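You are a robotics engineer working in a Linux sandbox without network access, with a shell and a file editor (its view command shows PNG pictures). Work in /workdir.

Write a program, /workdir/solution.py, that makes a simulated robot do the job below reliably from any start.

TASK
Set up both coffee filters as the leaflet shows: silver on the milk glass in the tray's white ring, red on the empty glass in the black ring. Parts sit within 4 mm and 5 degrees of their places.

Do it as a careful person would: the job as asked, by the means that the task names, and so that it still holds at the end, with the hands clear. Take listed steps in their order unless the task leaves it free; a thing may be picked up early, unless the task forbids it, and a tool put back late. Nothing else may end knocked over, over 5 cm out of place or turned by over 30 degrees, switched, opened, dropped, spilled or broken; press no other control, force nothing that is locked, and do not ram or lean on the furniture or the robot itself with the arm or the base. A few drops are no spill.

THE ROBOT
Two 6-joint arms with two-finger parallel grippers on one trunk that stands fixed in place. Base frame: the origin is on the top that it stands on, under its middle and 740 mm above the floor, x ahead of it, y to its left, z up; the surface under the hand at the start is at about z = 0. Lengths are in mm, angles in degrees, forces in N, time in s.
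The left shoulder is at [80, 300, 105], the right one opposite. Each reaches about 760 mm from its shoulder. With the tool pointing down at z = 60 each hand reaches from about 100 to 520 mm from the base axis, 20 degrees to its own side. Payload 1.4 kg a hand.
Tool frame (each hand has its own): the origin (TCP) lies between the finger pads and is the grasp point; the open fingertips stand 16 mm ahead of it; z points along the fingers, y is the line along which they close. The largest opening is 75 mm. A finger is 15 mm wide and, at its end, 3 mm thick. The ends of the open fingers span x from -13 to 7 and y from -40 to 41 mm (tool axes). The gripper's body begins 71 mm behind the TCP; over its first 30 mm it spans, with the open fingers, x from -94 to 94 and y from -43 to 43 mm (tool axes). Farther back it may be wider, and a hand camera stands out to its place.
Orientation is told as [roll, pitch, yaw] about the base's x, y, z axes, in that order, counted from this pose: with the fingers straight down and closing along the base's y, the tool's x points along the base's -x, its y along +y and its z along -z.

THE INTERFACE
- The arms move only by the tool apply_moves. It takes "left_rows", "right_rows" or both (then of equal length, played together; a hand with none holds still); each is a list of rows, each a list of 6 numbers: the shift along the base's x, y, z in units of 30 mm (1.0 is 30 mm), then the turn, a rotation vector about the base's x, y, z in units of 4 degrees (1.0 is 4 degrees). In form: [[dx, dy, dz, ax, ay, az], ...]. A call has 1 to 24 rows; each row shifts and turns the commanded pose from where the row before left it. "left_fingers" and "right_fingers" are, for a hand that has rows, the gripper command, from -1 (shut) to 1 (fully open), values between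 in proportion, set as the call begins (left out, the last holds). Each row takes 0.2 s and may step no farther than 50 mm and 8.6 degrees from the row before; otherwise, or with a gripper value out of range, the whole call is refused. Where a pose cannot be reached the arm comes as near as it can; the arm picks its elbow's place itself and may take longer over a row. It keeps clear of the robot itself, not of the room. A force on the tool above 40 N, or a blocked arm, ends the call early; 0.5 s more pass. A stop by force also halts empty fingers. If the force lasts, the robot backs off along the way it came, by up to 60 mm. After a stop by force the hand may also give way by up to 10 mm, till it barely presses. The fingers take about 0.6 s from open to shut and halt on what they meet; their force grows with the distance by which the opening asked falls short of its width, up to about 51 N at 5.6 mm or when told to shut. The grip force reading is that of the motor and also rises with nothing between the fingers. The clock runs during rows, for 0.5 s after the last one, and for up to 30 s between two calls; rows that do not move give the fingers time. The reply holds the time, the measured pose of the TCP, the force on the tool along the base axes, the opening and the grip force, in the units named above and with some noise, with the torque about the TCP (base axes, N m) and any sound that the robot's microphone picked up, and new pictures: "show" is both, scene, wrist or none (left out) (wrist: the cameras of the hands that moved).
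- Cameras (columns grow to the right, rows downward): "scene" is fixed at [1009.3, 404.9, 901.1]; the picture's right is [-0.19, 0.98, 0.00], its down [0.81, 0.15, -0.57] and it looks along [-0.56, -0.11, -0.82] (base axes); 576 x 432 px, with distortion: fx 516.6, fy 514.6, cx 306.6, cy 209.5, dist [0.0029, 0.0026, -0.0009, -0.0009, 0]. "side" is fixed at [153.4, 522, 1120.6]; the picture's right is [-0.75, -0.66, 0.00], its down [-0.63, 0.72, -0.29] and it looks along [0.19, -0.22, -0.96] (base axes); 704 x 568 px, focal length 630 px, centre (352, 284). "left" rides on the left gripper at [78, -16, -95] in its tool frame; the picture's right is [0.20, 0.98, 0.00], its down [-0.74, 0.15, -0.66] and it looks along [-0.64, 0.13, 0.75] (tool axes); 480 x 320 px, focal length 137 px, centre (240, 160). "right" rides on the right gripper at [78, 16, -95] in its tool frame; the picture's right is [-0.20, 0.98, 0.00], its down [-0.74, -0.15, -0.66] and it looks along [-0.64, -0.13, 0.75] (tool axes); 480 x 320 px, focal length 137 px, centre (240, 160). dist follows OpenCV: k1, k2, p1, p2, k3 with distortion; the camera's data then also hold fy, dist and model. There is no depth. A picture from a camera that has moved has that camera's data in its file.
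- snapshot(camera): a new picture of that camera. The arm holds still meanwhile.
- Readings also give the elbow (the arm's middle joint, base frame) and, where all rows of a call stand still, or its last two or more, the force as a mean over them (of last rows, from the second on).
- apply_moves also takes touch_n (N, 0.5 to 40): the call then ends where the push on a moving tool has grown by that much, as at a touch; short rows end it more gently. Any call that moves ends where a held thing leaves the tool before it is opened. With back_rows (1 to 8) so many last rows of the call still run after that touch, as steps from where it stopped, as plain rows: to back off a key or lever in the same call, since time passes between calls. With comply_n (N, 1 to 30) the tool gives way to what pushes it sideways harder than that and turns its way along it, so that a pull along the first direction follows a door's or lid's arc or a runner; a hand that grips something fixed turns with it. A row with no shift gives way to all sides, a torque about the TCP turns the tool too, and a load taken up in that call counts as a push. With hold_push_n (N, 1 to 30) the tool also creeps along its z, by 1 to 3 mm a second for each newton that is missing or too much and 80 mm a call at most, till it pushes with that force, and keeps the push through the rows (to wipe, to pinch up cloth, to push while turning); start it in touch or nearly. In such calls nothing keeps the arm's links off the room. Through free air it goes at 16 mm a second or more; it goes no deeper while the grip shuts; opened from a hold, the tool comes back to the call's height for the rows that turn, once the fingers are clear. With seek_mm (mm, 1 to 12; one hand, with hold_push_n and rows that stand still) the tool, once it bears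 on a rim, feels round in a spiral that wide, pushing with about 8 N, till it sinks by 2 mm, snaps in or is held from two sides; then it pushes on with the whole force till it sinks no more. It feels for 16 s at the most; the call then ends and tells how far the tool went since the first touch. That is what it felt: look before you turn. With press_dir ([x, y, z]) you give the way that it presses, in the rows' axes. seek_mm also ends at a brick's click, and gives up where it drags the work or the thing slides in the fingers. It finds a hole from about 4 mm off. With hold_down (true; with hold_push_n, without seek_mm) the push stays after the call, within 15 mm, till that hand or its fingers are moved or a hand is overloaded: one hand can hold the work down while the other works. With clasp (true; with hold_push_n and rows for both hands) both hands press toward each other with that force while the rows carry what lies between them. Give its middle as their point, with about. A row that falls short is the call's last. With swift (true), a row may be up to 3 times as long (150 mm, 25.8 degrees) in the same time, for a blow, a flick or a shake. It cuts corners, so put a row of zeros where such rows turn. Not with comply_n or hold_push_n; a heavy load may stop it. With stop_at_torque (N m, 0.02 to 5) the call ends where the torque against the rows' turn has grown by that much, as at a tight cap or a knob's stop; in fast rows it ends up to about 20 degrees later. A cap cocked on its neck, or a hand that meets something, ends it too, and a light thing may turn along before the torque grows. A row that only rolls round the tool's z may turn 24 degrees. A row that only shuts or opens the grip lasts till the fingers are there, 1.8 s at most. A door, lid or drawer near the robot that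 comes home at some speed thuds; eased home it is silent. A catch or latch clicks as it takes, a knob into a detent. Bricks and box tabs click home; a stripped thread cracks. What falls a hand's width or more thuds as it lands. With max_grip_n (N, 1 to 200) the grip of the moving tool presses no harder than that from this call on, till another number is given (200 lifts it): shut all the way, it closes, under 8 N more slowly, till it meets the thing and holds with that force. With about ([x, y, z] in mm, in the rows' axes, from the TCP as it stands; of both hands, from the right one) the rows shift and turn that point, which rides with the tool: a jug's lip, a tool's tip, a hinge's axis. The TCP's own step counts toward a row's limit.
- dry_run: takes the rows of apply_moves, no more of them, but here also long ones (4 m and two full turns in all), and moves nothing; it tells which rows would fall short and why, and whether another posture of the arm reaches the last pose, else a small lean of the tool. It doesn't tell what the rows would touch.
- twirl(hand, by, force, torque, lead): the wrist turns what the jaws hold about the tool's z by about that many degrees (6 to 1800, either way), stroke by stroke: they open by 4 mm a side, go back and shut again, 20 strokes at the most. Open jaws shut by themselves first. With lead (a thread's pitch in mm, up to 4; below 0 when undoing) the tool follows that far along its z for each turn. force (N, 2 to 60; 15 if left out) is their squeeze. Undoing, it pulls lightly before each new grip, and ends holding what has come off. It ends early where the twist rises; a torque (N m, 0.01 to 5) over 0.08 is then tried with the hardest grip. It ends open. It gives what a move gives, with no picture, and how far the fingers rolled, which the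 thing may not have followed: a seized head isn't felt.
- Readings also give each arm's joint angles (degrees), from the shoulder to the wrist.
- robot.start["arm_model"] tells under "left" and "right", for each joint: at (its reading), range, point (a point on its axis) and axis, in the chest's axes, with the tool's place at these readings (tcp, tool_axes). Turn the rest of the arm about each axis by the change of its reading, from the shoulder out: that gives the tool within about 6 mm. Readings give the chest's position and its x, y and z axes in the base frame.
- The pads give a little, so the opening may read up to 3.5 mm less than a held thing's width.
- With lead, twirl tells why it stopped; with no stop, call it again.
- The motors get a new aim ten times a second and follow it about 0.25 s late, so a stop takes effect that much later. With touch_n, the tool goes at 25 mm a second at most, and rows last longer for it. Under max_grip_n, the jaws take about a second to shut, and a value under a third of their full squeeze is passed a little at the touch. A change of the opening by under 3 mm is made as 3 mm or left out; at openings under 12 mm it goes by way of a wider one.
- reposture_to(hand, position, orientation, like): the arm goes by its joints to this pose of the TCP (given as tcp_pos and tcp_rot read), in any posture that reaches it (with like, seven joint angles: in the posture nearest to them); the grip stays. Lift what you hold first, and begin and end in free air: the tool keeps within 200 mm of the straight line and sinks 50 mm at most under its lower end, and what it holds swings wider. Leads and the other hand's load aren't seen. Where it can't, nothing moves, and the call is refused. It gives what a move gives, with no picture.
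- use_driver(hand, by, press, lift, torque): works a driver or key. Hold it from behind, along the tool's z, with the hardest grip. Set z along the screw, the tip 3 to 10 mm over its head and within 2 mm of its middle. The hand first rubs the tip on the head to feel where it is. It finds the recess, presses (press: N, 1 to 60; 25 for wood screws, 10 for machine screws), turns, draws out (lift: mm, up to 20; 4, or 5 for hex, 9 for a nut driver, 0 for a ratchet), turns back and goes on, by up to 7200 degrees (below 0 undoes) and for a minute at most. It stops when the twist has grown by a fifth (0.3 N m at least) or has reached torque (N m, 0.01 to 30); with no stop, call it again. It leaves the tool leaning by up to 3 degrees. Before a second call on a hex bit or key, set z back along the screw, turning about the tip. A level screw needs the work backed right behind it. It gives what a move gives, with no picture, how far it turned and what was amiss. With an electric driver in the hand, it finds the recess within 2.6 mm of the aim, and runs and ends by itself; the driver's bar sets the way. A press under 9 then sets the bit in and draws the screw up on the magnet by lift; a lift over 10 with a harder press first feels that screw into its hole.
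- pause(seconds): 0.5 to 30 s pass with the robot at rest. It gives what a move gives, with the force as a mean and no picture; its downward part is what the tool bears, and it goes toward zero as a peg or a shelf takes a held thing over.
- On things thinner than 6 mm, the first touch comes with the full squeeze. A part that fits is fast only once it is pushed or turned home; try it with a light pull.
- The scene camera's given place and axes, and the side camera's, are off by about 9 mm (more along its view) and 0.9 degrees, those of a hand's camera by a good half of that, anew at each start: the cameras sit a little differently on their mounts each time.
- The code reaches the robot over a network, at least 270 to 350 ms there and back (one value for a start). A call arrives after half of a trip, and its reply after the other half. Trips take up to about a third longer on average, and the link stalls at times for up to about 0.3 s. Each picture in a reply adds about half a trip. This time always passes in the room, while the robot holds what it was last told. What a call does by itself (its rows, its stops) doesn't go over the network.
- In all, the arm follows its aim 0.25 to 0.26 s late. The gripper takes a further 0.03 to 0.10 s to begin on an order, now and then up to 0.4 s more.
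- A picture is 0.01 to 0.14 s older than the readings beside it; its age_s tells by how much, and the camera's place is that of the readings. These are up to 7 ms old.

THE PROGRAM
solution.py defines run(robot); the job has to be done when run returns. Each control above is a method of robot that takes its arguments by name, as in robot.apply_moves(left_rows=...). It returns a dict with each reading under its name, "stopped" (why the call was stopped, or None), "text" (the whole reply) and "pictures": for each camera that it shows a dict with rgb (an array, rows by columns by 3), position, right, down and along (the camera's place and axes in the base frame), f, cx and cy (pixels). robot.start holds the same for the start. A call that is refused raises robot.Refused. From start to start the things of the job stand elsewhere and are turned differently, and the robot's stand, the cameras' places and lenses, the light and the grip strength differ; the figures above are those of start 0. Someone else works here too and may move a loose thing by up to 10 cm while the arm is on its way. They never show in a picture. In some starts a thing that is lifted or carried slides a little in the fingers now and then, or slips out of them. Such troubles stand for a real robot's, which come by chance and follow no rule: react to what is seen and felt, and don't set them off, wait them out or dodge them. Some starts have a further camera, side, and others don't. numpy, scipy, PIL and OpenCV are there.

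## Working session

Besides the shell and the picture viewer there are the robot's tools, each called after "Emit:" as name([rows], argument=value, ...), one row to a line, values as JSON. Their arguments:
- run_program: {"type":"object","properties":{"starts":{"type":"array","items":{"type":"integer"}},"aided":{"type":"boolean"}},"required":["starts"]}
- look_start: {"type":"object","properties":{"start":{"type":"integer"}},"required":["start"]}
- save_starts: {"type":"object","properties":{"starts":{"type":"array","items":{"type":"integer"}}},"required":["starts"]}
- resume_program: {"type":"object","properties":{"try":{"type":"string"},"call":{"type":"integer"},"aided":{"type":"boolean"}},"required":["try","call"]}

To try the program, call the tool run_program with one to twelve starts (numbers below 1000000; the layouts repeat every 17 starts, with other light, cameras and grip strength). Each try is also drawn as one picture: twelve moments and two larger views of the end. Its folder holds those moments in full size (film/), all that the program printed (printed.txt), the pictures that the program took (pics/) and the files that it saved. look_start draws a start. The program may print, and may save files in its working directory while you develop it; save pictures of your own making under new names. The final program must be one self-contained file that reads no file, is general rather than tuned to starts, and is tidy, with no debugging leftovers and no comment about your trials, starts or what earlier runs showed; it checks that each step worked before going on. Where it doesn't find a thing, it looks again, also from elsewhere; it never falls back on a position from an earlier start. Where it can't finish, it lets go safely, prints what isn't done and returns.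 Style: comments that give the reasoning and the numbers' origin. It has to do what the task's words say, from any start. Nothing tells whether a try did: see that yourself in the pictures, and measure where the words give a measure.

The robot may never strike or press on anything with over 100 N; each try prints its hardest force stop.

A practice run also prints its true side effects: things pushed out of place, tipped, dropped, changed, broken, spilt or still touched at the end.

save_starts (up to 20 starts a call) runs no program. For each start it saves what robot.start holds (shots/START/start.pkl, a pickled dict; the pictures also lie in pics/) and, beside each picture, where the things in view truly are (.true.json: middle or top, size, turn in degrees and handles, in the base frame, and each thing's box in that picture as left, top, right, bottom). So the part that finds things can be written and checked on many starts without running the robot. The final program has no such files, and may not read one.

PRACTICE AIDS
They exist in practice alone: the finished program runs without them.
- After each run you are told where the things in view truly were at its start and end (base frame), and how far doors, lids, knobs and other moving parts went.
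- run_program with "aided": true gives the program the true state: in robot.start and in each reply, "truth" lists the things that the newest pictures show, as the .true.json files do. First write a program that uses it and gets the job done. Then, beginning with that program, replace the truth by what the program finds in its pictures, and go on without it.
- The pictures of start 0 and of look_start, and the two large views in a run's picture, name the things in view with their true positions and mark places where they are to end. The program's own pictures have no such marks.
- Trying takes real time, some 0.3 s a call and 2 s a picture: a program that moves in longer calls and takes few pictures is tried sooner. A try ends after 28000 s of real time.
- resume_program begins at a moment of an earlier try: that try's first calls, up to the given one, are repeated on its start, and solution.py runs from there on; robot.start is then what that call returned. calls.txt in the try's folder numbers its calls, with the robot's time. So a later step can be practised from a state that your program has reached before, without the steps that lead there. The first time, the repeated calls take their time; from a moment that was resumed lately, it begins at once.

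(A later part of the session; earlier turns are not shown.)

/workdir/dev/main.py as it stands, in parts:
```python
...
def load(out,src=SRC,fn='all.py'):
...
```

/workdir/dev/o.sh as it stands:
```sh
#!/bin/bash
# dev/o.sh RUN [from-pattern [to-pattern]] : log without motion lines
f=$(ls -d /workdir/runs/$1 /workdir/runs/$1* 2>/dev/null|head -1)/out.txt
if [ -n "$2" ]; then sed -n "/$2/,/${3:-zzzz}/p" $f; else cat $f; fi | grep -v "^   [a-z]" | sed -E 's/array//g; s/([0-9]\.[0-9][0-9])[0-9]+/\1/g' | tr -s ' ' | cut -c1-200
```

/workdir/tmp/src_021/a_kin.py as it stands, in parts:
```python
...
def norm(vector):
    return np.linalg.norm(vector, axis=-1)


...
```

```bash
cd /workdir && ls runs/021_start1005 runs/021_start1005/film && cat runs/021_start1005/printed.txt && grep -n -i -B8 -A4 "left the" runs/021_start1005/calls.txt | cut -c1-260 | head -60; cat dev/main.py; cat dev/stub.sh; cat dev/pics.py
```

```text
runs/021_start1005:
calls.txt
film
film.png
pics
printed.txt
solution.py

runs/021_start1005/film:
00_0s.png
01_55s.png
02_115s.png
03_192s.png
04_343s.png
05_537s.png
06_740s.png
07_1019s.png
08_1264s.png
09_1566s.png
10_1831s.png
11_2170s.png
Setback: stopped in row 6 (right hand): the held thing left the tool; the commanded pose is now the measured one.
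Setback: the milk glass does not show anywhere on the table.
Setback: the milk glass does not show in the white ring.
Setback: the milk glass does not show anywhere on the table.
Setback: the milk glass is not where it was.
Setback: the milk glass does not show in the white ring.
Setback: the milk glass does not show anywhere on the table.
Setback: the milk glass does not show in the white ring.
Setback: the milk glass does not show anywhere on the table.
Setback: the milk glass does not show in the white ring.
Setback: the milk glass does not show anywhere on the table.
Not in place: milk glass, empty glass, silver saucer, red saucer, silver chamber, red chamber, silver tamper, red tamper, silver lid, red lid.
"""dev entry: runs src sections with logging, records all calls, saves checkpoints.
resume: write 'RUN tag' into /workdir/tmp/resume (consumed only when robot.start time > 0)"""
import glob,pickle,time,traceback,sys,types,os,copyreg
SRC=''.join(open(f).read() for f in sorted(glob.glob('/workdir/src/[a-z]_*.py')))
class Shots(list):
    def __init__(s,G): s.G=G;s.W=[]
    def append(s,t):
        import cv2,numpy as np
        tag,v,n,place,axis,mask=t;G=s.G
        F=G['frame_about'](axis);P,_=G['SHAPES'][n].outline((v.eye-place)@F,48)
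        list.append(s,(tag,n,cv2.imencode('.png',v.rgb)[1],np.packbits(mask>.5),v.pixels(place+P@F.T)))
        s.W.append(dict(eye=v.eye,lens=v.lens,tcp=v.tcp,axes=v.axes,f=v.f,centre=v.centre,width=v.width,table=v.arm.table,place=np.array(place),axis=np.array(axis)))
def load(out,src=SRC,fn='all.py'):
    import numpy as np
    np.set_printoptions(precision=2,suppress=True,linewidth=250,legacy='1.25')
    def log(*a): print(*[round(float(x),2) if isinstance(x,(float,np.floating)) else x for x in a],file=out,flush=True)
    m=sys.modules['sol']=types.ModuleType('sol');G=m.__dict__
    G.update(log=log,MOVES=[],SHOTS=Shots(G),HOOK=lambda job,tag:job);open(fn,'w').write(src);exec(compile(src,fn,'exec'),G)
    G['View'].__getstate__=lambda s:{k:v for k,v in s.__dict__.items() if k not in('tint','image','edges','open')}
    G['Hands'].__getstate__=lambda s:{k:v for k,v in s.__dict__.items() if k!='robot'}
    G['Mark'].__getstate__=lambda s:{k:v for k,v in s.__dict__.items() if k!='shape'}
    def mark(s,d): s.__dict__.update(d);s.shape=G['SHAPES'][s.name]
    G['Mark'].__setstate__=mark
    return G
def restore(run,tag):
    n,job=pickle.load(open(sorted(glob.glob(f'/workdir/runs/{run}*'))[0]+f'/ck_{tag}.pkl','rb'))
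    for a in job.arms:
        if a.held:a.held.view.place(a.held).develop(a.table)
    return job
class Rec:
    def __init__(s,r): s._r=r;s.start=r.start;s.Refused=r.Refused;s.calls=[('start',{},{**r.start,'pictures':{}})];s.before=0
    def __getattr__(s,n):
        def f(**k):
            r=getattr(s._r,n)(**k);s.calls.append((n,k,{**r,'pictures':{c:{a:b for a,b in p.items() if a!='rgb'} for c,p in r.get('pictures',{}).items()}}));return r
        return f
def dump(G):
    pickle.dump(G['MOVES'],open('moves.pkl','wb'))
    pickle.dump(list(G['SHOTS']),open('shots.pkl','wb'));pickle.dump(G['SHOTS'].W,open('views.pkl','wb'))
def run(robot):
    out=open('out.txt','w');G=load(out);r=Rec(robot);t=time.process_time();wait=[None]
    def hook(job,tag):
        tag=tag.replace(' ','_')
        if tag=='start':
            if robot.start['time_s']>0:
                run,wait[0]=open('/workdir/tmp/resume').read().split()[:2];job=restore(run,wait[0]);job.hands.robot=r
                if os.path.exists('/workdir/tmp/patch.py'):exec(open('/workdir/tmp/patch.py').read(),dict(G,job=job))
            return job
        tag+='_2'*os.path.exists(f'ck_{tag}.pkl')
        pickle.dump((len(r.calls)-1,job),open(f'ck_{tag}.pkl','wb'));G['log']('CK',tag,'call',len(r.calls)-1);return job
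    G['HOOK']=hook
    try: G['run'](r)
    except Exception: traceback.print_exc(file=out);print(traceback.format_exc()[-400:])
    finally:
        print('cpu',time.process_time()-t,'MB',__import__('resource').getrusage(0).ru_maxrss//1024,file=out,flush=True);pickle.dump(r.calls,open('calls.pkl','wb'));dump(G)
#!/bin/bash
printf "import sys; sys.path.insert(0,'/workdir/dev')\nfrom main import run\n" > /workdir/solution.py
"""python3 dev/pics.py RUN n n n ... : sheet of the program's pictures (turned upright)"""
import sys,glob,cv2,json,numpy as np
d=sorted(glob.glob(f'/workdir/runs/{sys.argv[1]}*'))[0];ims=[]
for n in sys.argv[2:]:
    f=glob.glob(f'{d}/pics/{int(n):03d}_*.png')[0];im=cv2.imread(f)[::-1,::-1].copy();j=json.load(open(f[:-4]+'.json'))
    cv2.putText(im,f'{n} {np.round(j["position"])}',(4,14),0,.5,(255,0,255),1,cv2.LINE_AA);ims.append(im)
ims+=[0*ims[0]]*(-len(ims)%3);cv2.imwrite('/workdir/tmp/m.png',np.vstack([np.hstack(ims[i:i+3]) for i in range(0,len(ims),3)]))
```

```bash
cd /workdir && head -3 runs/021_start1005/calls.txt | cut -c1-300; grep -n -i "stop\|left the" runs/021_start1005/calls.txt | cut -c1-200 | head; ls runs/021_start1005/pics | sed -n 60,110p | tr '\n' ' '; sed -n 116,130p runs/021_start1005/calls.txt | cut -c1-220
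```

```text
1 1.3 s apply_moves
2 4.8 s apply_moves
3 7.6 s apply_moves
068_right.png 069_right.json 069_right.png 072_right.json 072_right.png 073_right.json 073_right.png 074_right.json 074_right.png 077_right.json 077_right.png 080_right.json 080_right.png 081_right.json 081_right.png 086_right.json 086_right.png 088_right.json 088_right.png 093_right.json 093_right.png 095_right.json 095_right.png 099_right.json 099_right.png 100_right.json 100_right.png 108_right.json 108_right.png 110_right.json 110_right.png 111_right.json 111_right.png 114_right.json 114_right.png 117_right.json 117_right.png 120_right.json 120_right.png 123_right.json 123_right.png 125_right.json 125_right.png 130_right.json 130_right.png 131_right.json 131_right.png 132_right.json 132_right.png 134_right.json 134_right.png 116 451.2 s apply_moves
117 453.8 s apply_moves
118 459.2 s apply_moves
119 462.2 s apply_moves
120 463.4 s apply_moves
121 467.5 s apply_moves
122 471.3 s apply_moves
123 475.8 s apply_moves
124 480.3 s apply_moves
125 485.2 s apply_moves
126 488.1 s apply_moves
127 489.2 s apply_moves
128 494.7 s apply_moves
129 500.0 s apply_moves
130 504.3 s apply_moves
```

```bash
cd /workdir && python3 dev/pics.py 021_start1005 117 120 123 125 130 131 132 134 108
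```

```text
(no output)
```

View /workdir/tmp/m.png

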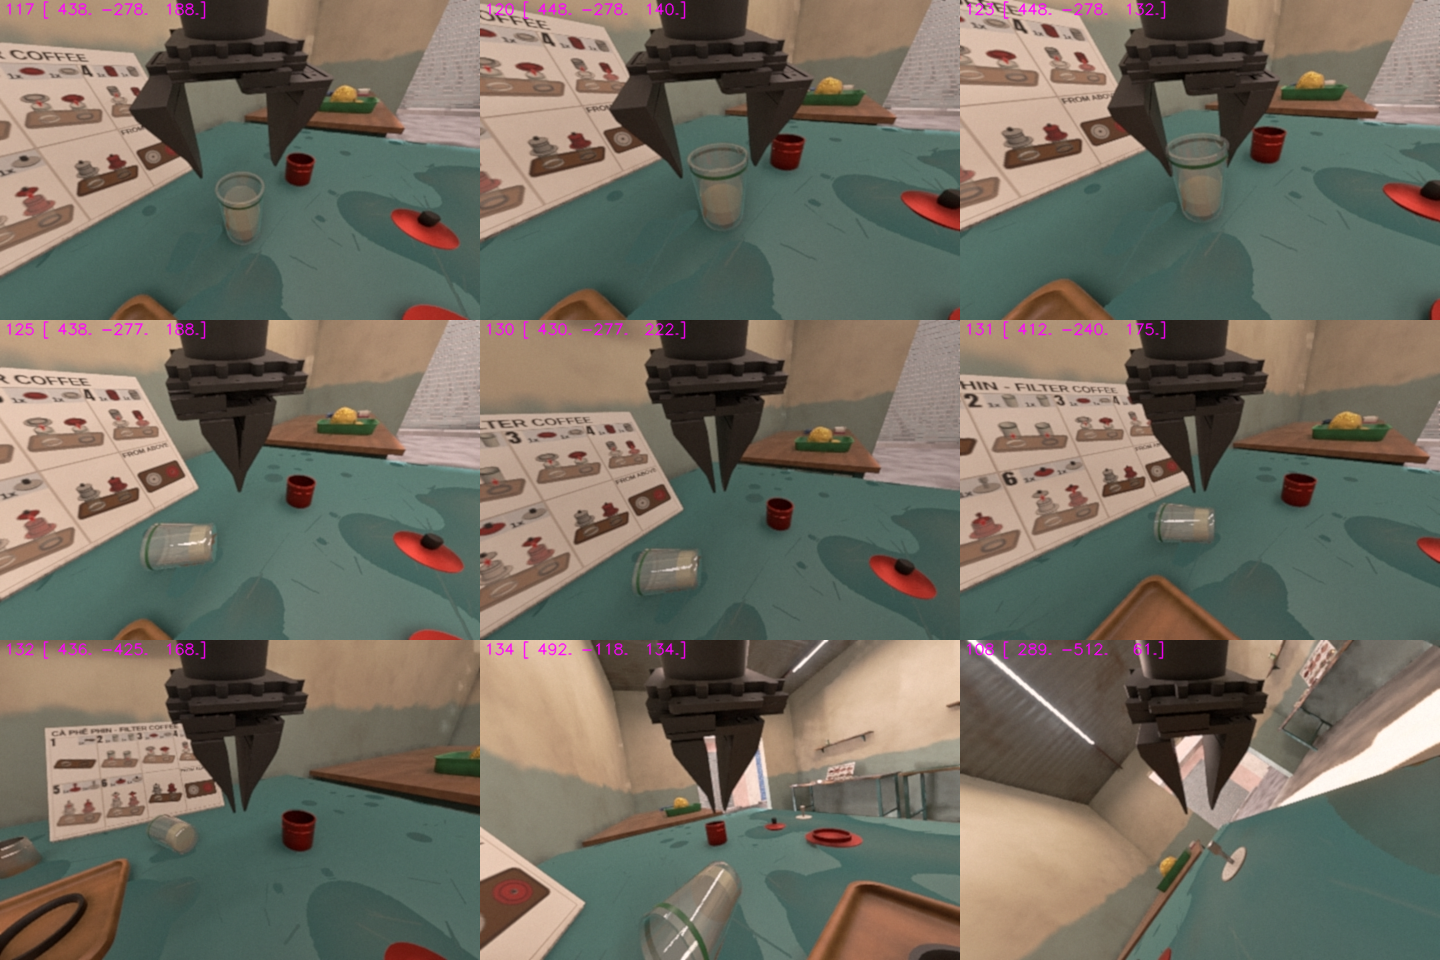

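View /workdir/runs/021_start1005/film.png

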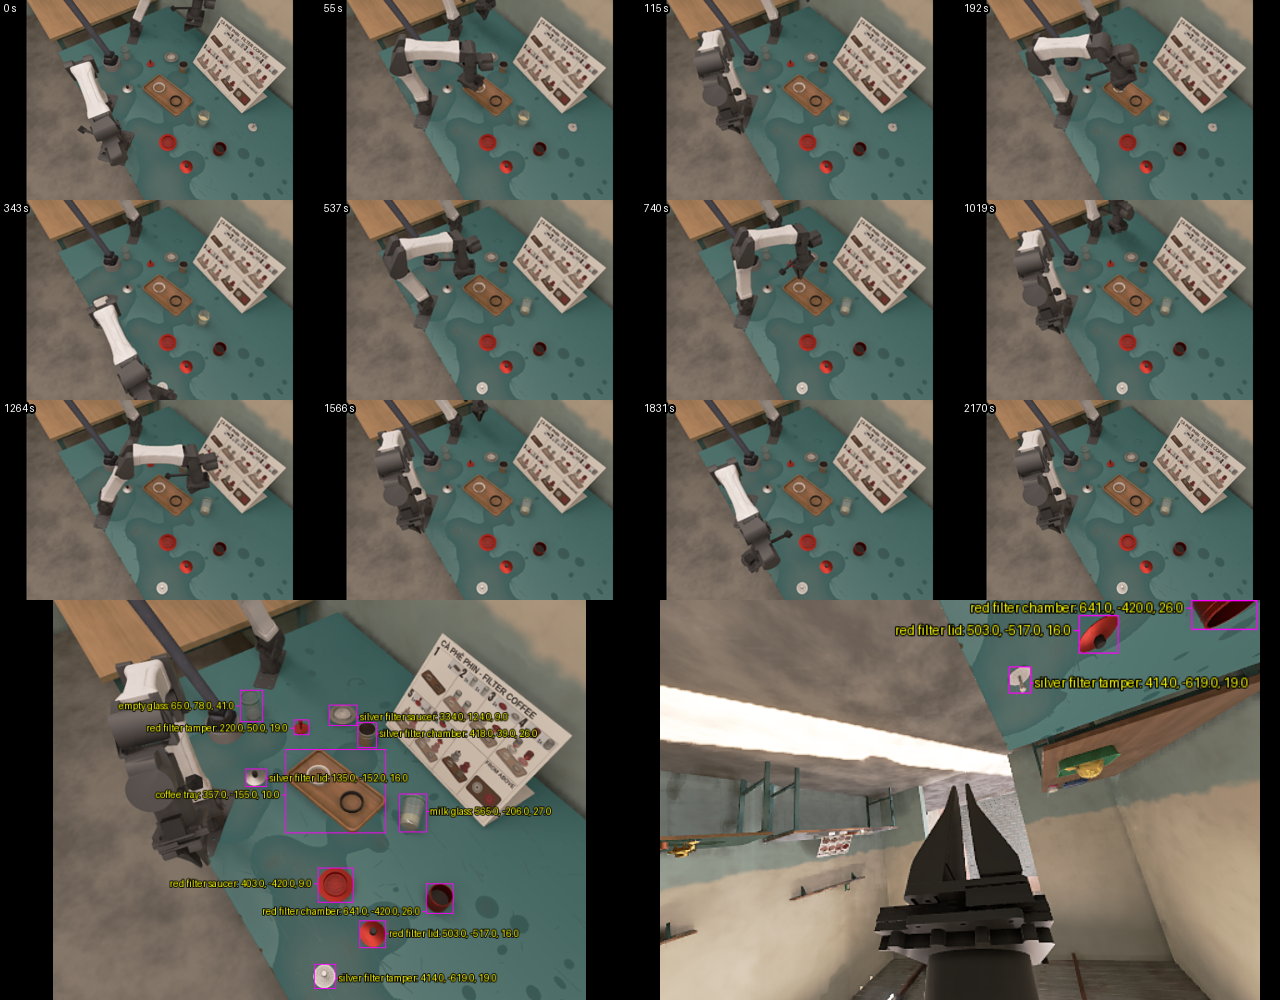

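Emit:
run_program(starts=[1009,1010,1011,1012,1013,1014])

```text
start 1009: the program ran to its end; ended at 1473 s after 483 calls; force stops 0; side effects: none; picture: runs/022_start1009/film.png
truly, at the start (base frame, mm): coffee tray middle [256.0, -10.0, 10.0], turned -94.0 degrees; milk glass middle [509.0, -235.0, 41.0], turned -12.0 degrees; silver filter saucer middle [108.0, 94.0, 9.0], turned -14.0 degrees; silver filter chamber middle [226.0, 392.0, 26.0], turned -111.0 degrees; silver filter tamper middle [165.0, -189.0, 19.0], turned -88.0 degrees; silver filter lid middle [398.0, 145.0, 16.0], turned -116.0 degrees; empty glass middle [269.0, 232.0, 41.0], turned 74.0 degrees; red filter saucer middle [231.0, -376.0, 9.0], turned 93.0 degrees; red filter chamber middle [401.0, -160.0, 26.0], turned 116.0 degrees; red filter tamper middle [319.0, 361.0, 19.0], turned 150.0 degrees; red filter lid middle [478.0, -499.0, 16.0], turned -132.0 degrees; leaflet middle [610.0, 101.0, 133.0], turned -94.0 degrees
truly, at the end (base frame, mm): coffee tray middle [256.0, -10.0, 10.0], turned -94.0 degrees; milk glass middle [261.0, 51.0, 50.0], turned 50.0 degrees; silver filter saucer middle [260.0, 51.0, 93.0], turned 12.0 degrees; silver filter chamber middle [259.0, 52.0, 119.0], turned 169.0 degrees; silver filter tamper middle [258.0, 52.0, 128.0], turned -70.0 degrees; silver filter lid middle [258.0, 52.0, 154.0], turned -142.0 degrees; empty glass middle [252.0, -73.0, 50.0], turned 19.0 degrees; red filter saucer middle [251.0, -73.0, 93.0], turned 176.0 degrees; red filter chamber middle [251.0, -72.0, 119.0], turned 144.0 degrees; red filter tamper middle [250.0, -73.0, 128.0], turned 74.0 degrees; red filter lid middle [250.0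, -72.0, 154.0], turned -66.0 degrees
Both filters are set up.

start 1010: the program ran to its end; ended at 1304 s after 439 calls; force stops 0; side effects: none; picture: runs/022_start1010/film.png
truly, at the start (base frame, mm): coffee tray middle [256.0, 165.0, 10.0], turned -100.0 degrees; milk glass middle [378.0, -67.0, 41.0], turned -105.0 degrees; silver filter saucer middle [96.0, 491.0, 9.0], turned 70.0 degrees; silver filter chamber middle [328.0, 426.0, 26.0], turned 16.0 degrees; silver filter tamper middle [195.0, -224.0, 19.0], turned 96.0 degrees; silver filter lid middle [411.0, 262.0, 16.0], turned -93.0 degrees; empty glass middle [416.0, 155.0, 41.0], turned -77.0 degrees; red filter saucer middle [214.0, -83.0, 9.0], turned -56.0 degrees; red filter chamber middle [491.0, -284.0, 26.0], turned 26.0 degrees; red filter tamper middle [177.0, 377.0, 19.0], turned -14.0 degrees; red filter lid middle [286.0, -306.0, 16.0], turned -106.0 degrees; leaflet middle [618.0, 235.0, 133.0], turned -87.0 degrees
truly, at the end (base frame, mm): coffee tray middle [256.0, 165.0, 10.0], turned -100.0 degrees; milk glass middle [267.0, 226.0, 50.0], turned -55.0 degrees; silver filter saucer middle [267.0, 226.0, 93.0], turned -51.0 degrees; silver filter chamber middle [266.0, 226.0, 119.0], turned -30.0 degrees; silver filter tamper middle [267.0, 227.0, 128.0], turned -144.0 degrees; silver filter lid middle [266.0, 227.0, 154.0], turned -77.0 degrees; empty glass middle [245.0, 103.0, 50.0], turned -102.0 degrees; red filter saucer middle [244.0, 103.0, 93.0], turned -35.0 degrees; red filter chamber middle [243.0, 103.0, 119.0], turned 90.0 degrees; red filter tamper middle [243.0, 103.0, 128.0], turned -137.0 degrees; red filter lid middle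 [242.0, 103.0, 154.0], turned -9.0 degrees
Both filters are set up.

start 1011: the program ran to its end; ended at 1408 s after 469 calls; force stops 0; side effects: none; picture: runs/022_start1011/film.png
truly, at the start (base frame, mm): coffee tray middle [333.0, 257.0, 10.0], turned -23.0 degrees; milk glass middle [56.0, 145.0, 41.0], turned 168.0 degrees; silver filter saucer middle [477.0, 385.0, 9.0], turned -105.0 degrees; silver filter chamber middle [667.0, 224.0, 26.0], turned 121.0 degrees; silver filter tamper middle [257.0, -77.0, 19.0], turned 129.0 degrees; silver filter lid middle [434.0, 524.0, 16.0], turned 144.0 degrees; empty glass middle [697.0, 458.0, 41.0], turned -123.0 degrees; red filter saucer middle [421.0, 22.0, 9.0], turned 101.0 degrees; red filter chamber middle [19.0, -121.0, 26.0], turned -170.0 degrees; red filter tamper middle [551.0, 159.0, 19.0], turned 79.0 degrees; red filter lid middle [180.0, -9.0, 16.0], turned -7.0 degrees; leaflet middle [652.0, -44.0, 133.0], turned -129.0 degrees
truly, at the end (base frame, mm): coffee tray middle [333.0, 257.0, 10.0], turned -23.0 degrees; milk glass middle [275.0, 281.0, 50.0], turned -128.0 degrees; silver filter saucer middle [275.0, 281.0, 93.0], turned -111.0 degrees; silver filter chamber middle [275.0, 281.0, 119.0], turned 153.0 degrees; silver filter tamper middle [274.0, 282.0, 128.0], turned -162.0 degrees; silver filter lid middle [275.0, 281.0, 154.0], turned 109.0 degrees; empty glass middle [390.0, 233.0, 50.0], turned -139.0 degrees; red filter saucer middle [389.0, 233.0, 93.0], turned 127.0 degrees; red filter chamber middle [388.0, 233.0, 119.0], turned -37.0 degrees; red filter tamper middle [389.0, 232.0, 128.0], turned 73.0 degrees; red filter lid middle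 [388.0, 233.0, 154.0], turned 59.0 degrees
Both filters are set up.

start 1012: the program ran to its end; ended at 1447 s after 493 calls; force stops 0; side effects: none; picture: runs/022_start1012/film.png
truly, at the start (base frame, mm): coffee tray middle [345.0, -255.0, 10.0], turned 107.0 degrees; milk glass middle [129.0, -417.0, 41.0], turned -75.0 degrees; silver filter saucer middle [242.0, -43.0, 9.0], turned -78.0 degrees; silver filter chamber middle [475.0, -4.0, 26.0], turned 84.0 degrees; silver filter tamper middle [138.0, -105.0, 19.0], turned -114.0 degrees; silver filter lid middle [234.0, 290.0, 16.0], turned -176.0 degrees; empty glass middle [421.0, 294.0, 41.0], turned 15.0 degrees; red filter saucer middle [255.0, -631.0, 9.0], turned -18.0 degrees; red filter chamber middle [274.0, -502.0, 26.0], turned -168.0 degrees; red filter tamper middle [91.0, 144.0, 19.0], turned -76.0 degrees; red filter lid middle [397.0, -478.0, 16.0], turned -37.0 degrees; leaflet middle [645.0, -60.0, 133.0], turned -91.0 degrees
truly, at the end (base frame, mm): coffee tray middle [345.0, -255.0, 10.0], turned 107.0 degrees; milk glass middle [363.0, -315.0, 50.0], turned 24.0 degrees; silver filter saucer middle [362.0, -314.0, 93.0], turned -136.0 degrees; silver filter chamber middle [362.0, -314.0, 119.0], turned 36.0 degrees; silver filter tamper middle [360.0, -315.0, 128.0], turned -167.0 degrees; silver filter lid middle [361.0, -315.0, 154.0], turned 108.0 degrees; empty glass middle [327.0, -196.0, 50.0], turned -56.0 degrees; red filter saucer middle [326.0, -195.0, 93.0], turned 62.0 degrees; red filter chamber middle [326.0, -196.0, 119.0], turned -103.0 degrees; red filter tamper middle [325.0, -195.0, 128.0], turned -55.0 degrees; red filter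 lid middle [325.0, -196.0, 154.0], turned 23.0 degrees
Setback: the red chamber has not gone into the red saucer.
Setback: stopped in row 6 (right hand): the held thing left the tool; the commanded pose is now the measured one.
Both filters are set up.

start 1013: the program ran to its end; ended at 1300 s after 451 calls; force stops 0; side effects: none; picture: runs/022_start1013/film.png
truly, at the start (base frame, mm): coffee tray middle [375.0, -289.0, 10.0], turned -127.0 degrees; milk glass middle [580.0, -346.0, 41.0], turned 141.0 degrees; silver filter saucer middle [374.0, 51.0, 9.0], turned 137.0 degrees; silver filter chamber middle [424.0, -65.0, 26.0], turned -33.0 degrees; silver filter tamper middle [380.0, -519.0, 19.0], turned 39.0 degrees; silver filter lid middle [271.0, -138.0, 16.0], turned -42.0 degrees; empty glass middle [230.0, -10.0, 41.0], turned -120.0 degrees; red filter saucer middle [480.0, -427.0, 9.0], turned 76.0 degrees; red filter chamber middle [719.0, -400.0, 26.0], turned 158.0 degrees; red filter tamper middle [326.0, -73.0, 19.0], turned 140.0 degrees; red filter lid middle [607.0, -533.0, 16.0], turned 161.0 degrees; leaflet middle [673.0, -76.0, 133.0], turned -41.0 degrees
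truly, at the end (base frame, mm): coffee tray middle [375.0, -289.0, 10.0], turned -127.0 degrees; milk glass middle [413.0, -240.0, 50.0], turned 156.0 degrees; silver filter saucer middle [413.0, -240.0, 93.0], turned 89.0 degrees; silver filter chamber middle [412.0, -240.0, 119.0], turned -57.0 degrees; silver filter tamper middle [412.0, -239.0, 128.0], turned 85.0 degrees; silver filter lid middle [412.0, -240.0, 154.0], turned -70.0 degrees; empty glass middle [337.0, -337.0, 50.0], turned 163.0 degrees; red filter saucer middle [337.0, -336.0, 93.0], turned 66.0 degrees; red filter chamber middle [338.0, -337.0, 119.0], turned 129.0 degrees; red filter tamper middle [338.0, -337.0, 128.0], turned 95.0 degrees; red filter lid middle [337.0, -336.0, 154.0], turned 167.0 degrees
Both filters are set up.

start 1014: the program ran to its end; ended at 1224 s after 422 calls; force stops 0; side effects: none; picture: runs/022_start1014/film.png
truly, at the start (base frame, mm): coffee tray middle [306.0, -284.0, 10.0], turned -141.0 degrees; milk glass middle [576.0, -226.0, 41.0], turned 13.0 degrees; silver filter saucer middle [160.0, -207.0, 9.0], turned -30.0 degrees; silver filter chamber middle [278.0, 94.0, 26.0], turned 27.0 degrees; silver filter tamper middle [519.0, -407.0, 19.0], turned 50.0 degrees; silver filter lid middle [126.0, 14.0, 16.0], turned -176.0 degrees; empty glass middle [190.0, 130.0, 41.0], turned -162.0 degrees; red filter saucer middle [565.0, -499.0, 9.0], turned 166.0 degrees; red filter chamber middle [393.0, -448.0, 26.0], turned -80.0 degrees; red filter tamper middle [361.0, -13.0, 19.0], turned -2.0 degrees; red filter lid middle [643.0, -590.0, 16.0], turned 108.0 degrees; leaflet middle [602.0, 10.0, 133.0], turned -54.0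 degrees
truly, at the end (base frame, mm): coffee tray middle [306.0, -284.0, 10.0], turned -141.0 degrees; milk glass middle [354.0, -244.0, 50.0], turned 15.0 degrees; silver filter saucer middle [354.0, -245.0, 93.0], turned -24.0 degrees; silver filter chamber middle [354.0, -244.0, 119.0], turned -34.0 degrees; silver filter tamper middle [353.0, -245.0, 128.0], turned 75.0 degrees; silver filter lid middle [354.0, -245.0, 154.0], turned 127.0 degrees; empty glass middle [258.0, -323.0, 50.0], turned 78.0 degrees; red filter saucer middle [258.0, -323.0, 93.0], turned 162.0 degrees; red filter chamber middle [259.0, -323.0, 119.0], turned -93.0 degrees; red filter tamper middle [258.0, -323.0, 128.0], turned -54.0 degrees; red filter lid middle [259.0, -323.0, 154.0], turned 111.0 degrees
Both filters are set up.
```

```bash
cd /workdir && cat dev/check.py
python3 - <<'E'
import numpy as np
D={1009:((256,-10,-94),[(261,51),(260,51),(259,52),(258,52),(258,52)],[(252,-73),(251,-73),(251,-72),(250,-73),(250,-72)]),
1010:((256,165,-100),[(267,226),(267,226),(266,226),(267,227),(266,227)],[(245,103),(244,103),(243,103),(243,103),(242,103)]),
1011:((333,257,-23),[(275,281),(275,281),(275,281),(274,282),(275,281)],[(390,233),(389,233),(388,233),(389,232),(388,233)]),
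1012:((345,-255,107),[(363,-315),(362,-314),(362,-314),(360,-315),(361,-315)],[(327,-196),(326,-195),(326,-196),(325,-195),(325,-196)]),
1013:((375,-289,-127),[(413,-240),(413,-240),(412,-240),(412,-239),(412,-240)],[(337,-337),(337,-336),(338,-337),(338,-337),(337,-336)]),
1014:((306,-284,-141),[(354,-244),(354,-245),(354,-244),(353,-245),(354,-245)],[(258,-323),(258,-323),(259,-323),(258,-323),(259,-323)])}
for s,(t,a,b) in D.items():
    u=62*np.array([np.cos(np.radians(t[2])),np.sin(np.radians(t[2]))]);c=np.array(t[:2])
    print(s,np.round(np.linalg.norm(a-(c-u),axis=1),1),np.round(np.linalg.norm(b-(c+u),axis=1),1))
E
cat runs/022_start1012/printed.txt; ls runs/022_start1012/pics | grep png | tail -70 | tr '\n' ' '
```

```text
"""python3 dev/check.py < text of run_program's reply lines : offsets from the ring axes"""
import sys,re,numpy as np
Z=dict(glass=50,saucer=93,chamber=119,tamper=128,lid=154)
for l in sys.stdin:
    if 'coffee tray' not in l:continue
    T={n.strip():(np.array(p.split(','),float),float(a)) for n,p,a in re.findall(r'([a-z ]+) middle \[(.*?)\], turned (\S+)',l)}
    c,a=T.pop('coffee tray');u=np.array([np.cos(np.radians(a)),np.sin(np.radians(a))]);T.pop('leaflet',0)
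    o={n:(np.linalg.norm(p[:2]-c[:2]-u*(-62 if n[:4] in('milk','silv') else 62)),p[2]-Z[n.split()[-1]]) for n,(p,_) in T.items()}
    print(len(o),'max off %.1f'%max(v[0] for v in o.values()),'max dz',max(abs(v[1]) for v in o.values()))
1009 [1.1 0.9 1.3 2.3 2.3] [1.2 1.3 0.7 2.  1.7]
1010 [0.2 0.2 0.8 1.  1.2] [1.  1.6 2.4 2.4 3.4]
1011 [1.  1.  1.  2.1 1. ] [0.2 1.1 2.1 1.3 2.1]
1012 [0.7 1.2 1.2 3.2 2.2] [0.3 1.1 0.9 2.  1.9]
1013 [0.9 0.9 0.6 0.6 0.6] [1.7 2.6 1.5 1.5 2.6]
1014 [1.  0.2 1.  1.2 0.2] [0.2 0.2 1.2 0.2 1.2]
Setback: the red chamber has not gone into the red saucer.
Setback: stopped in row 6 (right hand): the held thing left the tool; the commanded pose is now the measured one.
Both filters are set up.
308_right.png 309_right.png 310_right.png 312_right.png 313_right.png 317_right.png 320_right.png 322_right.png 326_right.png 328_right.png 330_right.png 332_right.png 337_right.png 338_right.png 340_right.png 342_right.png 345_right.png 347_right.png 351_right.png 353_right.png 356_right.png 361_right.png 370_right.png 372_right.png 376_right.png 377_right.png 380_right.png 382_right.png 388_right.png 390_right.png 392_right.png 399_right.png 418_right.png 419_right.png 421_right.png 422_right.png 427_right.png 429_right.png 433_right.png 435_right.png 438_right.png 441_right.png 457_right.png 459_right.png 461_right.png 462_right.png 465_right.png 467_right.png 470_right.png 472_right.png 478_right.png 481_right.png 489_right.png 491_right.png 493_right.png 496_right.png 499_right.png 501_right.png 505_right.png 507_right.png 510_right.png 515_right.png 525_right.png 527_right.png 529_right.png 532_right.png 533_right.png 537_right.png 539_right.png 541_right.png 
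```

View /workdir/runs/022_start1012/film.png

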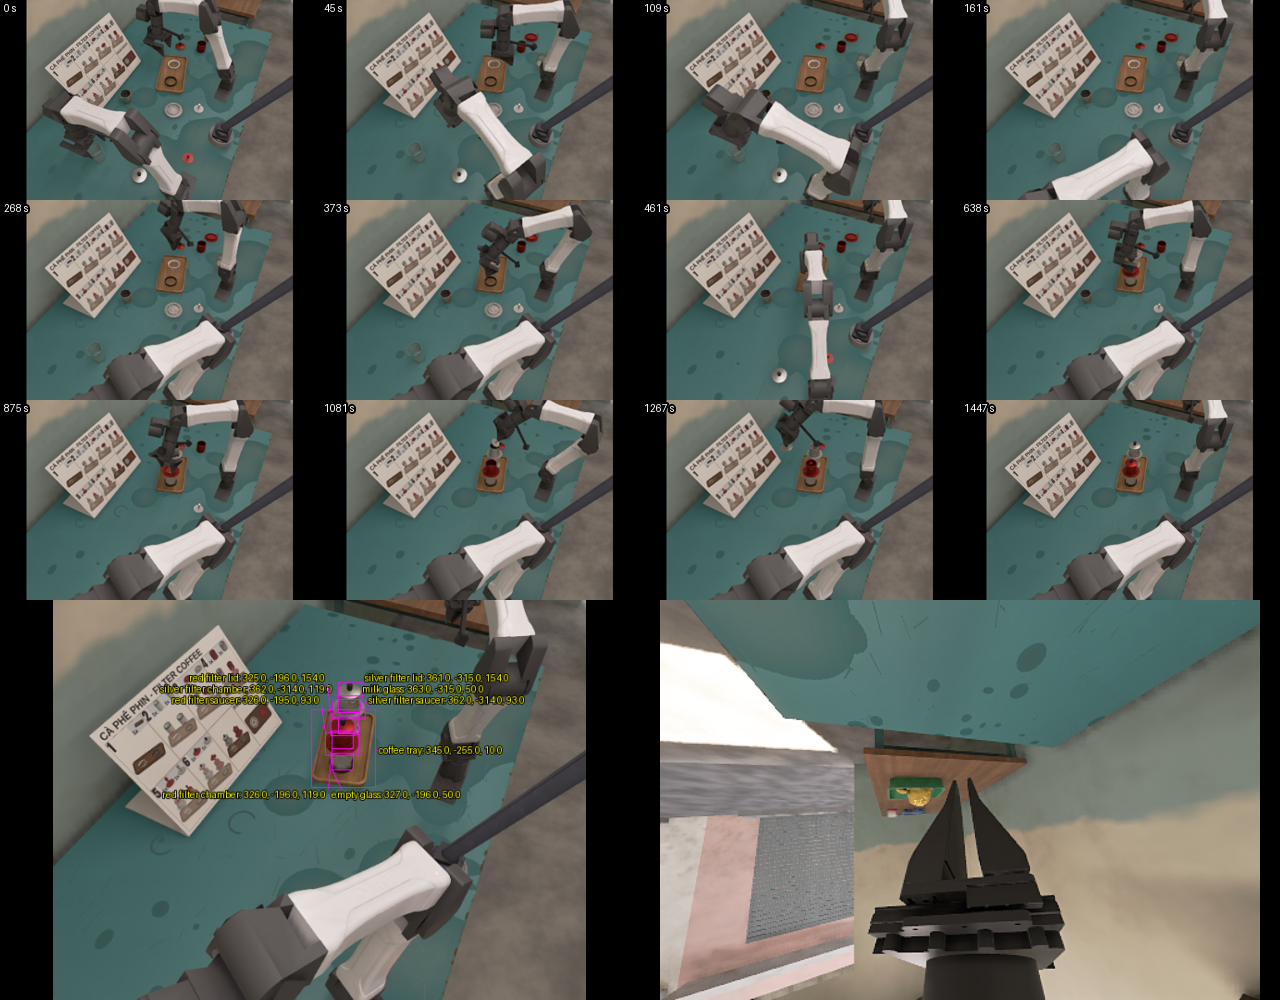

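```bash
cd /workdir && python3 dev/pics.py 022_start1012 308 309 310 312 313 317 320 322 326 328 330 332 337 338 340
```

```text
(no output)
```

View /workdir/tmp/m.png

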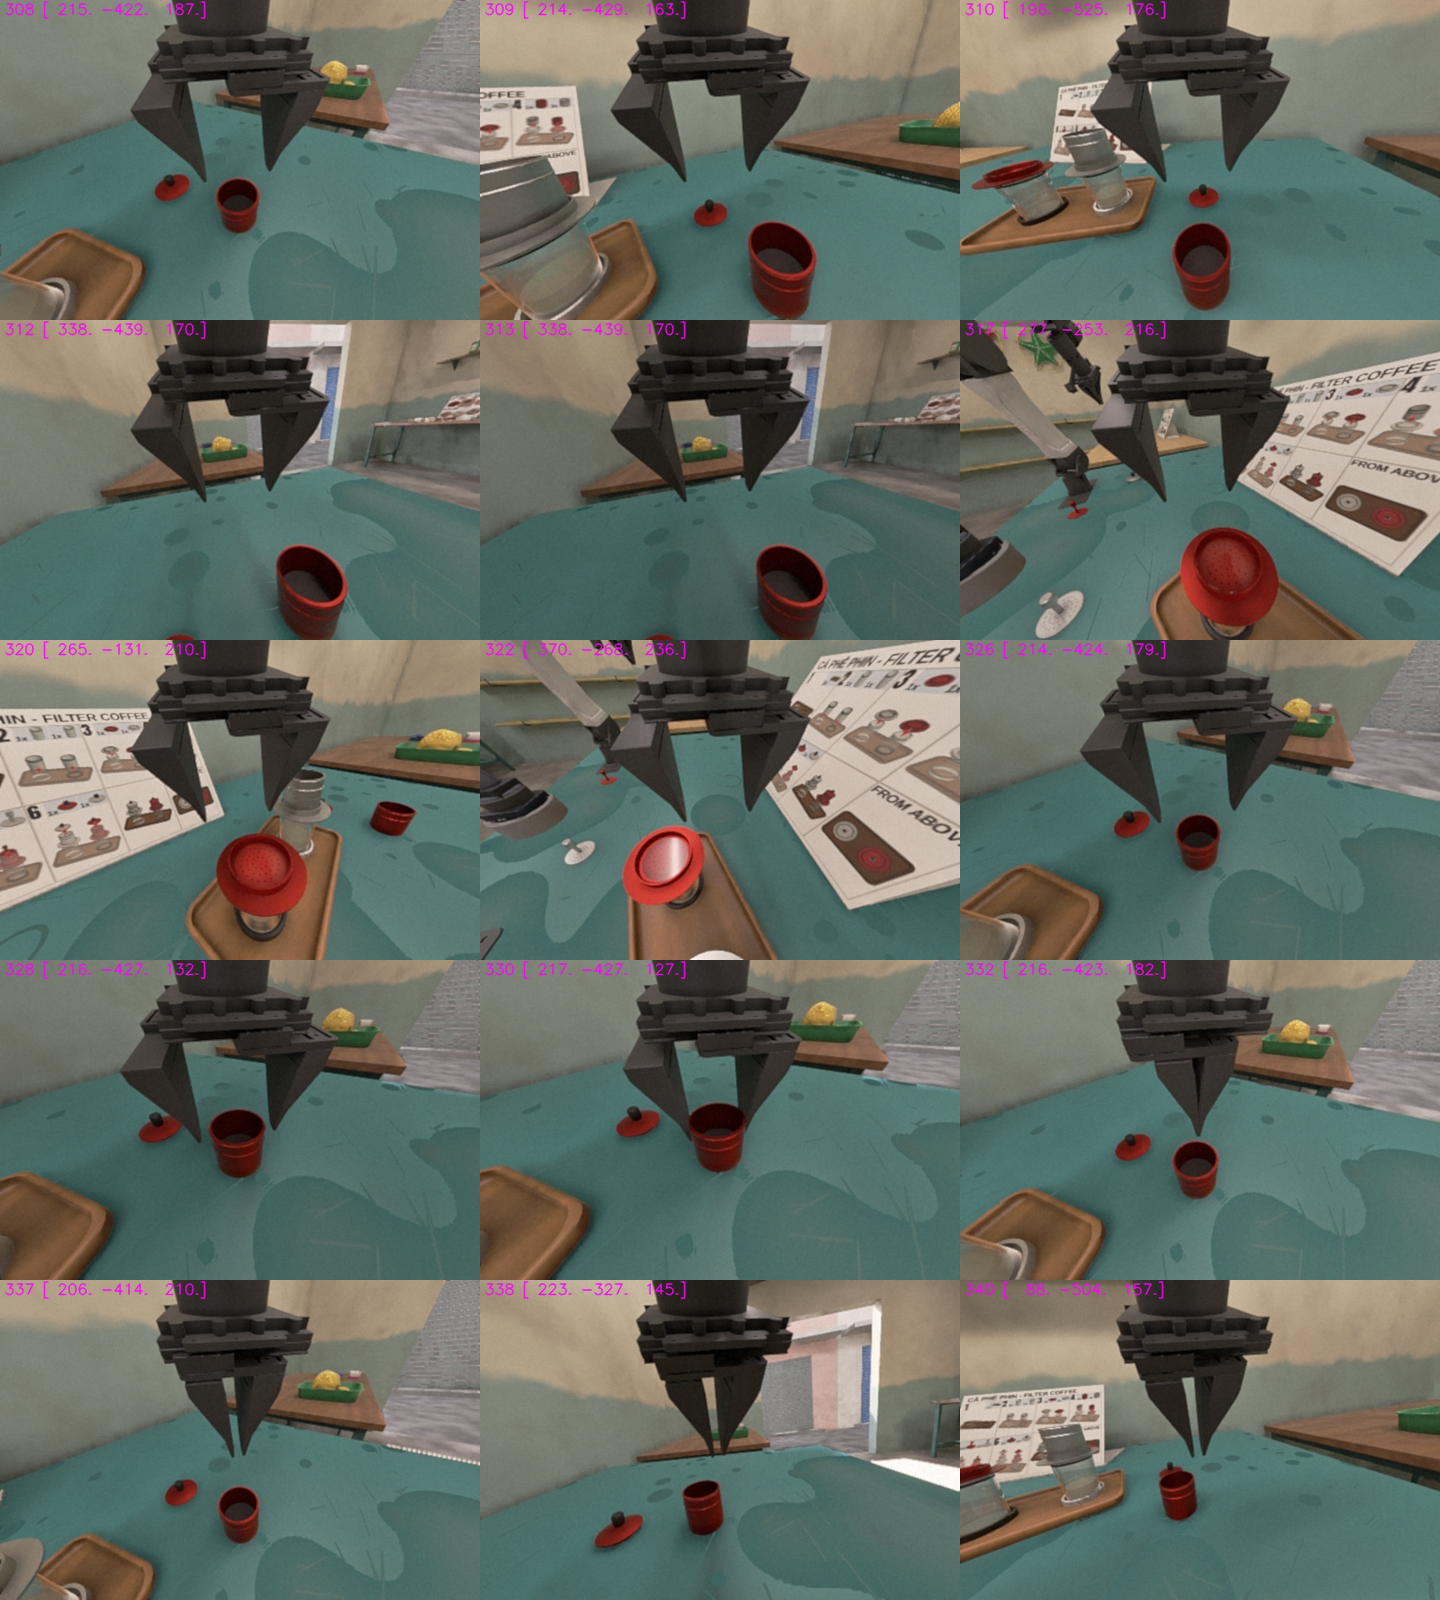

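```bash
cd /workdir && ls runs/022_start1012/pics | grep png | awk -F_ '$1>270 && $1<309' | tr '\n' ' '; python3 dev/pics.py 022_start1012 $(ls runs/022_start1012/pics | grep png | awk -F_ '$1>270 && $1<308{print $1+0}' | tail -9)
```

```text
274_right.png 276_right.png 279_right.png 281_right.png 285_right.png 286_right.png 288_right.png 301_right.png 302_right.png 308_right.png 
```

View /workdir/tmp/m.png

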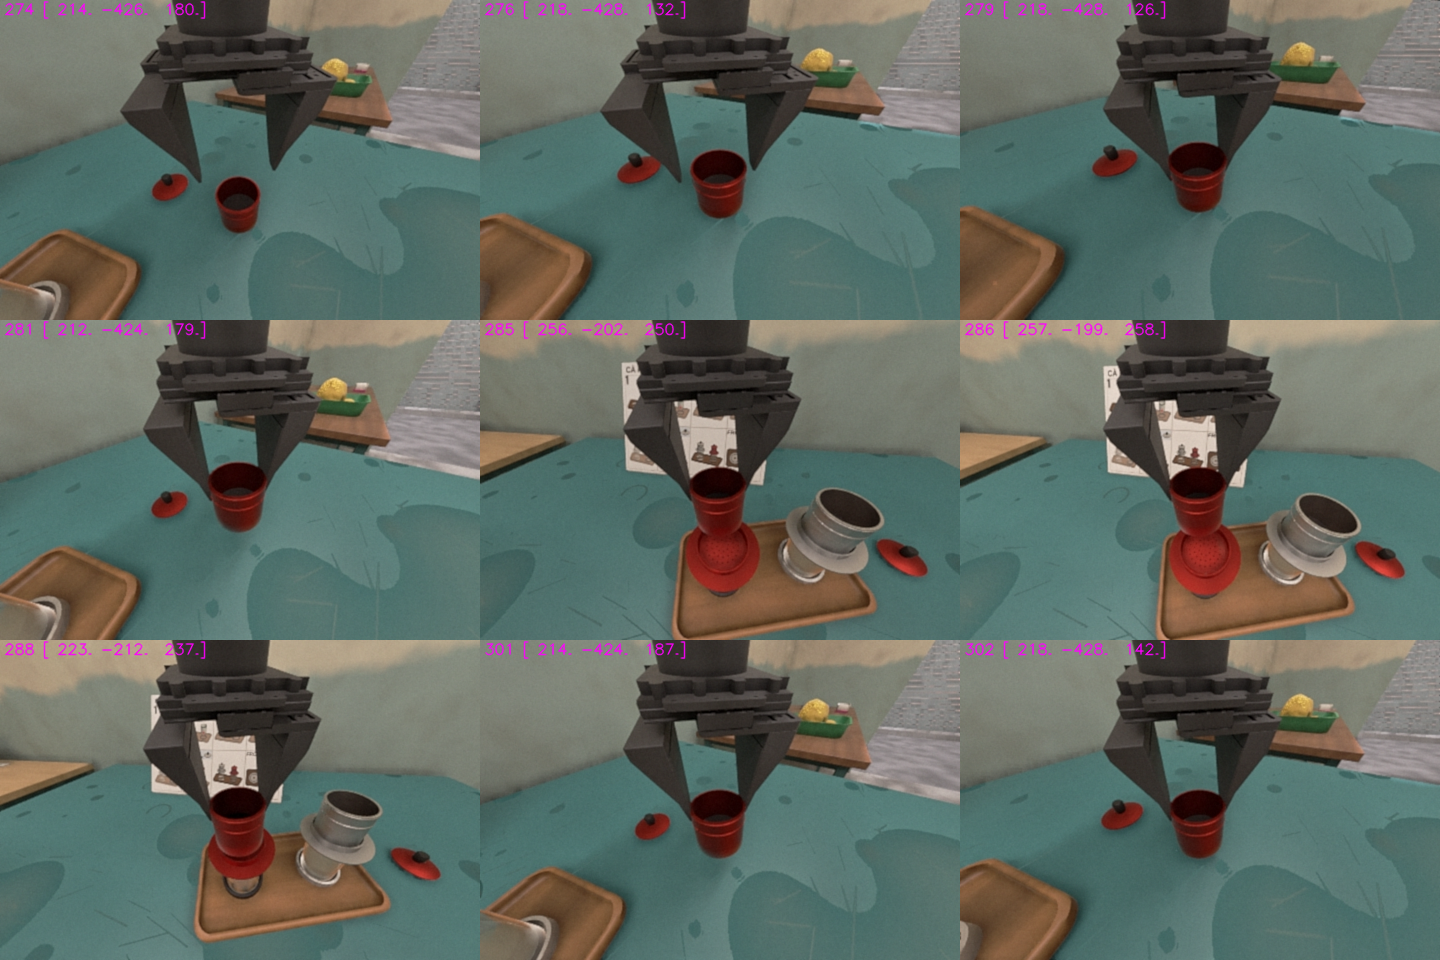

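```bash
cd /workdir && ls dev; cat dev/lib.py | head -60; python3 - <<'E'
import pickle
c=pickle.load(open('runs/019_start8/calls.pkl','rb'))
for x in c[::-1]:
    if x[2].get('truth'):
        print(x[2]['truth'][:2]);break
E
dev/o.sh 019_start8 | grep -n "CK\|PLACED\|RING\|lowered" | head -30
```

```text
__pycache__
ba.py
ba2.py
base0.py
bias.py
build.py
check.py
coll0.py
e1.py
e2.py
e3.py
e4.py
e5.py
e6.py
e7.py
ed.py
ex.py
geo.py
kin.py
kin0.py
lib.py
main.py
mont.py
o.sh
pics.py
plan_all.py
rect.py
replay.py
s1.py
show.py
stub.sh
sum.sh
import glob,sys,pickle,time
exec(compile(''.join(open(f).read() for f in sorted(glob.glob('/workdir/src/[a-z]_*.py'))),'/workdir/tmp/all.py','exec'))
open('/workdir/tmp/all.py','w').write(''.join(open(f).read() for f in sorted(glob.glob('/workdir/src/[a-z]_*.py'))))
np.set_printoptions(precision=2,suppress=True,linewidth=200)
def rpy(r): return turn(2,r[2])@turn(1,r[1])@turn(0,r[0])@DOWN
def truth_places(truth):
    O={}
    for t in truth:
        n=t['name'].replace(' filter','');c=np.array(t['centre'][:2]+[0.])
        if n=='coffee tray':
            u=turn(2,t['yaw'])[:,0];O['white ring']=c-u*62+UP*TRAY_FLOOR;O['black ring']=c+u*62+UP*TRAY_FLOOR
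        elif n!='leaflet':O[n]=c
    return O
def old_views(run):
    L=pickle.load(open(f'/workdir/runs/{run}/log.pkl','rb'));arms={h:Arm(h) for h in SIDE};V=[];T={}
    for tag,k,r in L:
        for t in r.get('truth',[]) or []:T.setdefault(t['name'],t)
        if tag!='view' or r.get('stopped'):continue
        for h,p in r.get('pictures',{}).items():
            a=arms[h];a.q=inverse(a.side,np.array(r[h+'_tcp_pos']),rpy(r[h+'_tcp_rot']));a.aim=inverse(a.side,*k['cmd'][h]);a.width=r[h+'_width']
            V.append(View(a,p))
    for a in arms.values():
        a.table=np.median([v.table_tint() for v in V if v.arm is a],axis=0)
    return arms,[v.develop(v.arm.table) for v in V],T
def draw(v,items,scale=2,mask=True):
    im=v.rgb[:,:,::-1].copy()
    if mask: im[v.open<.5]=im[v.open<.5]//2+np.uint8([60,0,0])
    im=cv2.resize(im,None,fx=scale,fy=scale,interpolation=cv2.INTER_CUBIC);lab=[]
    for n,place,axis,text in items:
        F=frame_about(axis);P,_=SHAPES[n].outline((v.eye-place)@F,48);u=(v.pixels(place+P@F.T)+.5)*scale-.5
        for a in u.clip(-999,9999):cv2.circle(im,(int(a[0]*16),int(a[1]*16)),8,(0,255,255),-1,cv2.LINE_AA,shift=4)
        lab.append((u.mean(0),text))
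    im=im[::-1,::-1].copy()
    for u,t in lab:cv2.putText(im,t,(int(im.shape[1]-u[0]),int(im.shape[0]-u[1]+25)),0,.4,(255,0,255),1,cv2.LINE_AA)
    return im
def sheet(ims,cols,fn='/workdir/tmp/m.png'):
    ims=list(ims)+[0*ims[0]]*(-len(ims)%cols);cv2.imwrite(fn,np.vstack([np.hstack(ims[i:i+cols]) for i in range(0,len(ims),cols)]))
def align(A,B):
    "2-D rigid map A->B"
    A=np.array(A)[:,:2];B=np.array(B)[:,:2];w=np.ones(len(A))
    for _ in range(10):
        a=np.average(A,0,w);b=np.average(B,0,w);H=((A-a)*w[:,None]).T@(B-b);t=np.arctan2(H[0,1]-H[1,0],H[0,0]+H[1,1]);R=turn(2,np.degrees(t))
        f=lambda X:(np.asarray(X,float)-np.r_[a,0])@R.T+np.r_[b,0]
        w=1/(1+(norm(f(np.c_[A,0*w])[:,:2]-B)/3)**2)
    return f
def calibrated(s):
    arms,V,T=old_views(f'006_start{s}');e,M,kept=pickle.load(open(f'/workdir/tmp/cal{s}.pkl','rb'));O=truth_places(T.values())
    for h in arms:arms[h].errors=e[h]
    for v,k in zip(V,kept):v.place();v.kept=k
    return arms,V,T,M,align([O[n] for n in M],list(M.values()))
def lines(im,v,polys,scale,col=(0,255,255)):
    for P in polys:
        P=np.array(P,float);P=np.vstack([np.linspace(a,b,12) for a,b in zip(P,np.roll(P,-1,0))]);P=P[(P-v.eye)@v.lens[2]>10]
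        u=np.array(im.shape[1::-1])-(v.pixels(P)+.5)*scale
        for a in u.clip(-999,9999):cv2.circle(im,(int(a[0]*16),int(a[1]*16)),12,col,-1,cv2.LINE_AA,shift=4)
    return im
[{'name': 'coffee tray', 'centre': [333.0, 257.0, 10.0], 'size': [260.0, 140.0, 20.0], 'yaw': -23.0, 'tilt': 0, 'foot_top_z': [0.0, 20.0]}, {'name': 'milk glass', 'centre': [275.0, 281.0, 50.0], 'size': [58.0, 58.0, 82.0], 'yaw': -129.0, 'tilt': 0, 'foot_top_z': [9.0, 91.0]}]
1:CK milk_glass call 0
11: lowered [-0.35 0.05 1.25]
16: lowered [-0.98 1.15 1.53]
20: lowered [ 0.34 -0.01 3.22]
25: lowered [-1.54 -1.99 1.36]
29: lowered [-0.22 -0.21 0.59]
34: lowered [-0.01 0.06 0.8 ]
35: lowered [0.09 0.09 0.29]
40:PLACED milk glass base [0. 0.31] high -0.36 lean 0.18 4 True
41:RING [-0.02 0.3 ] 
42:CK empty_glass call 150
47: lowered [-0.66 0.08 0.66]
52: lowered [0.09 0.4 0.2 ]
53: lowered [-0.07 0.41 0.24]
58:PLACED empty glass base [0.32 0.04] high -0.19 lean 0.36 4 True
59:RING [0.26 0.11] 
60:CK silver_saucer call 192
64: lowered [ 0.31 -0.74 -0.26]
69: lowered [ 0.11 -0.36 1. ]
74:PLACED silver saucer base [-0.55 -0.81] high -0.14 lean 0.12 4 True
75:RING [-0.63 -0.5 ] 
76:CK red_saucer call 219
80: lowered [-0.85 0.72 -0.74]
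85: lowered [-0.27 -0.09 1.37]
90:PLACED red saucer base [0.17 0.01] high 0.02 lean 0.09 4 True
91:RING [ 0.4 -0.13] 
92:CK silver_chamber call 248
96: lowered [-0.2 -0.04 0.5 ]
101: lowered [-0.59 0.14 -0.47]
102: lowered [0.12 0. 0.72]
```

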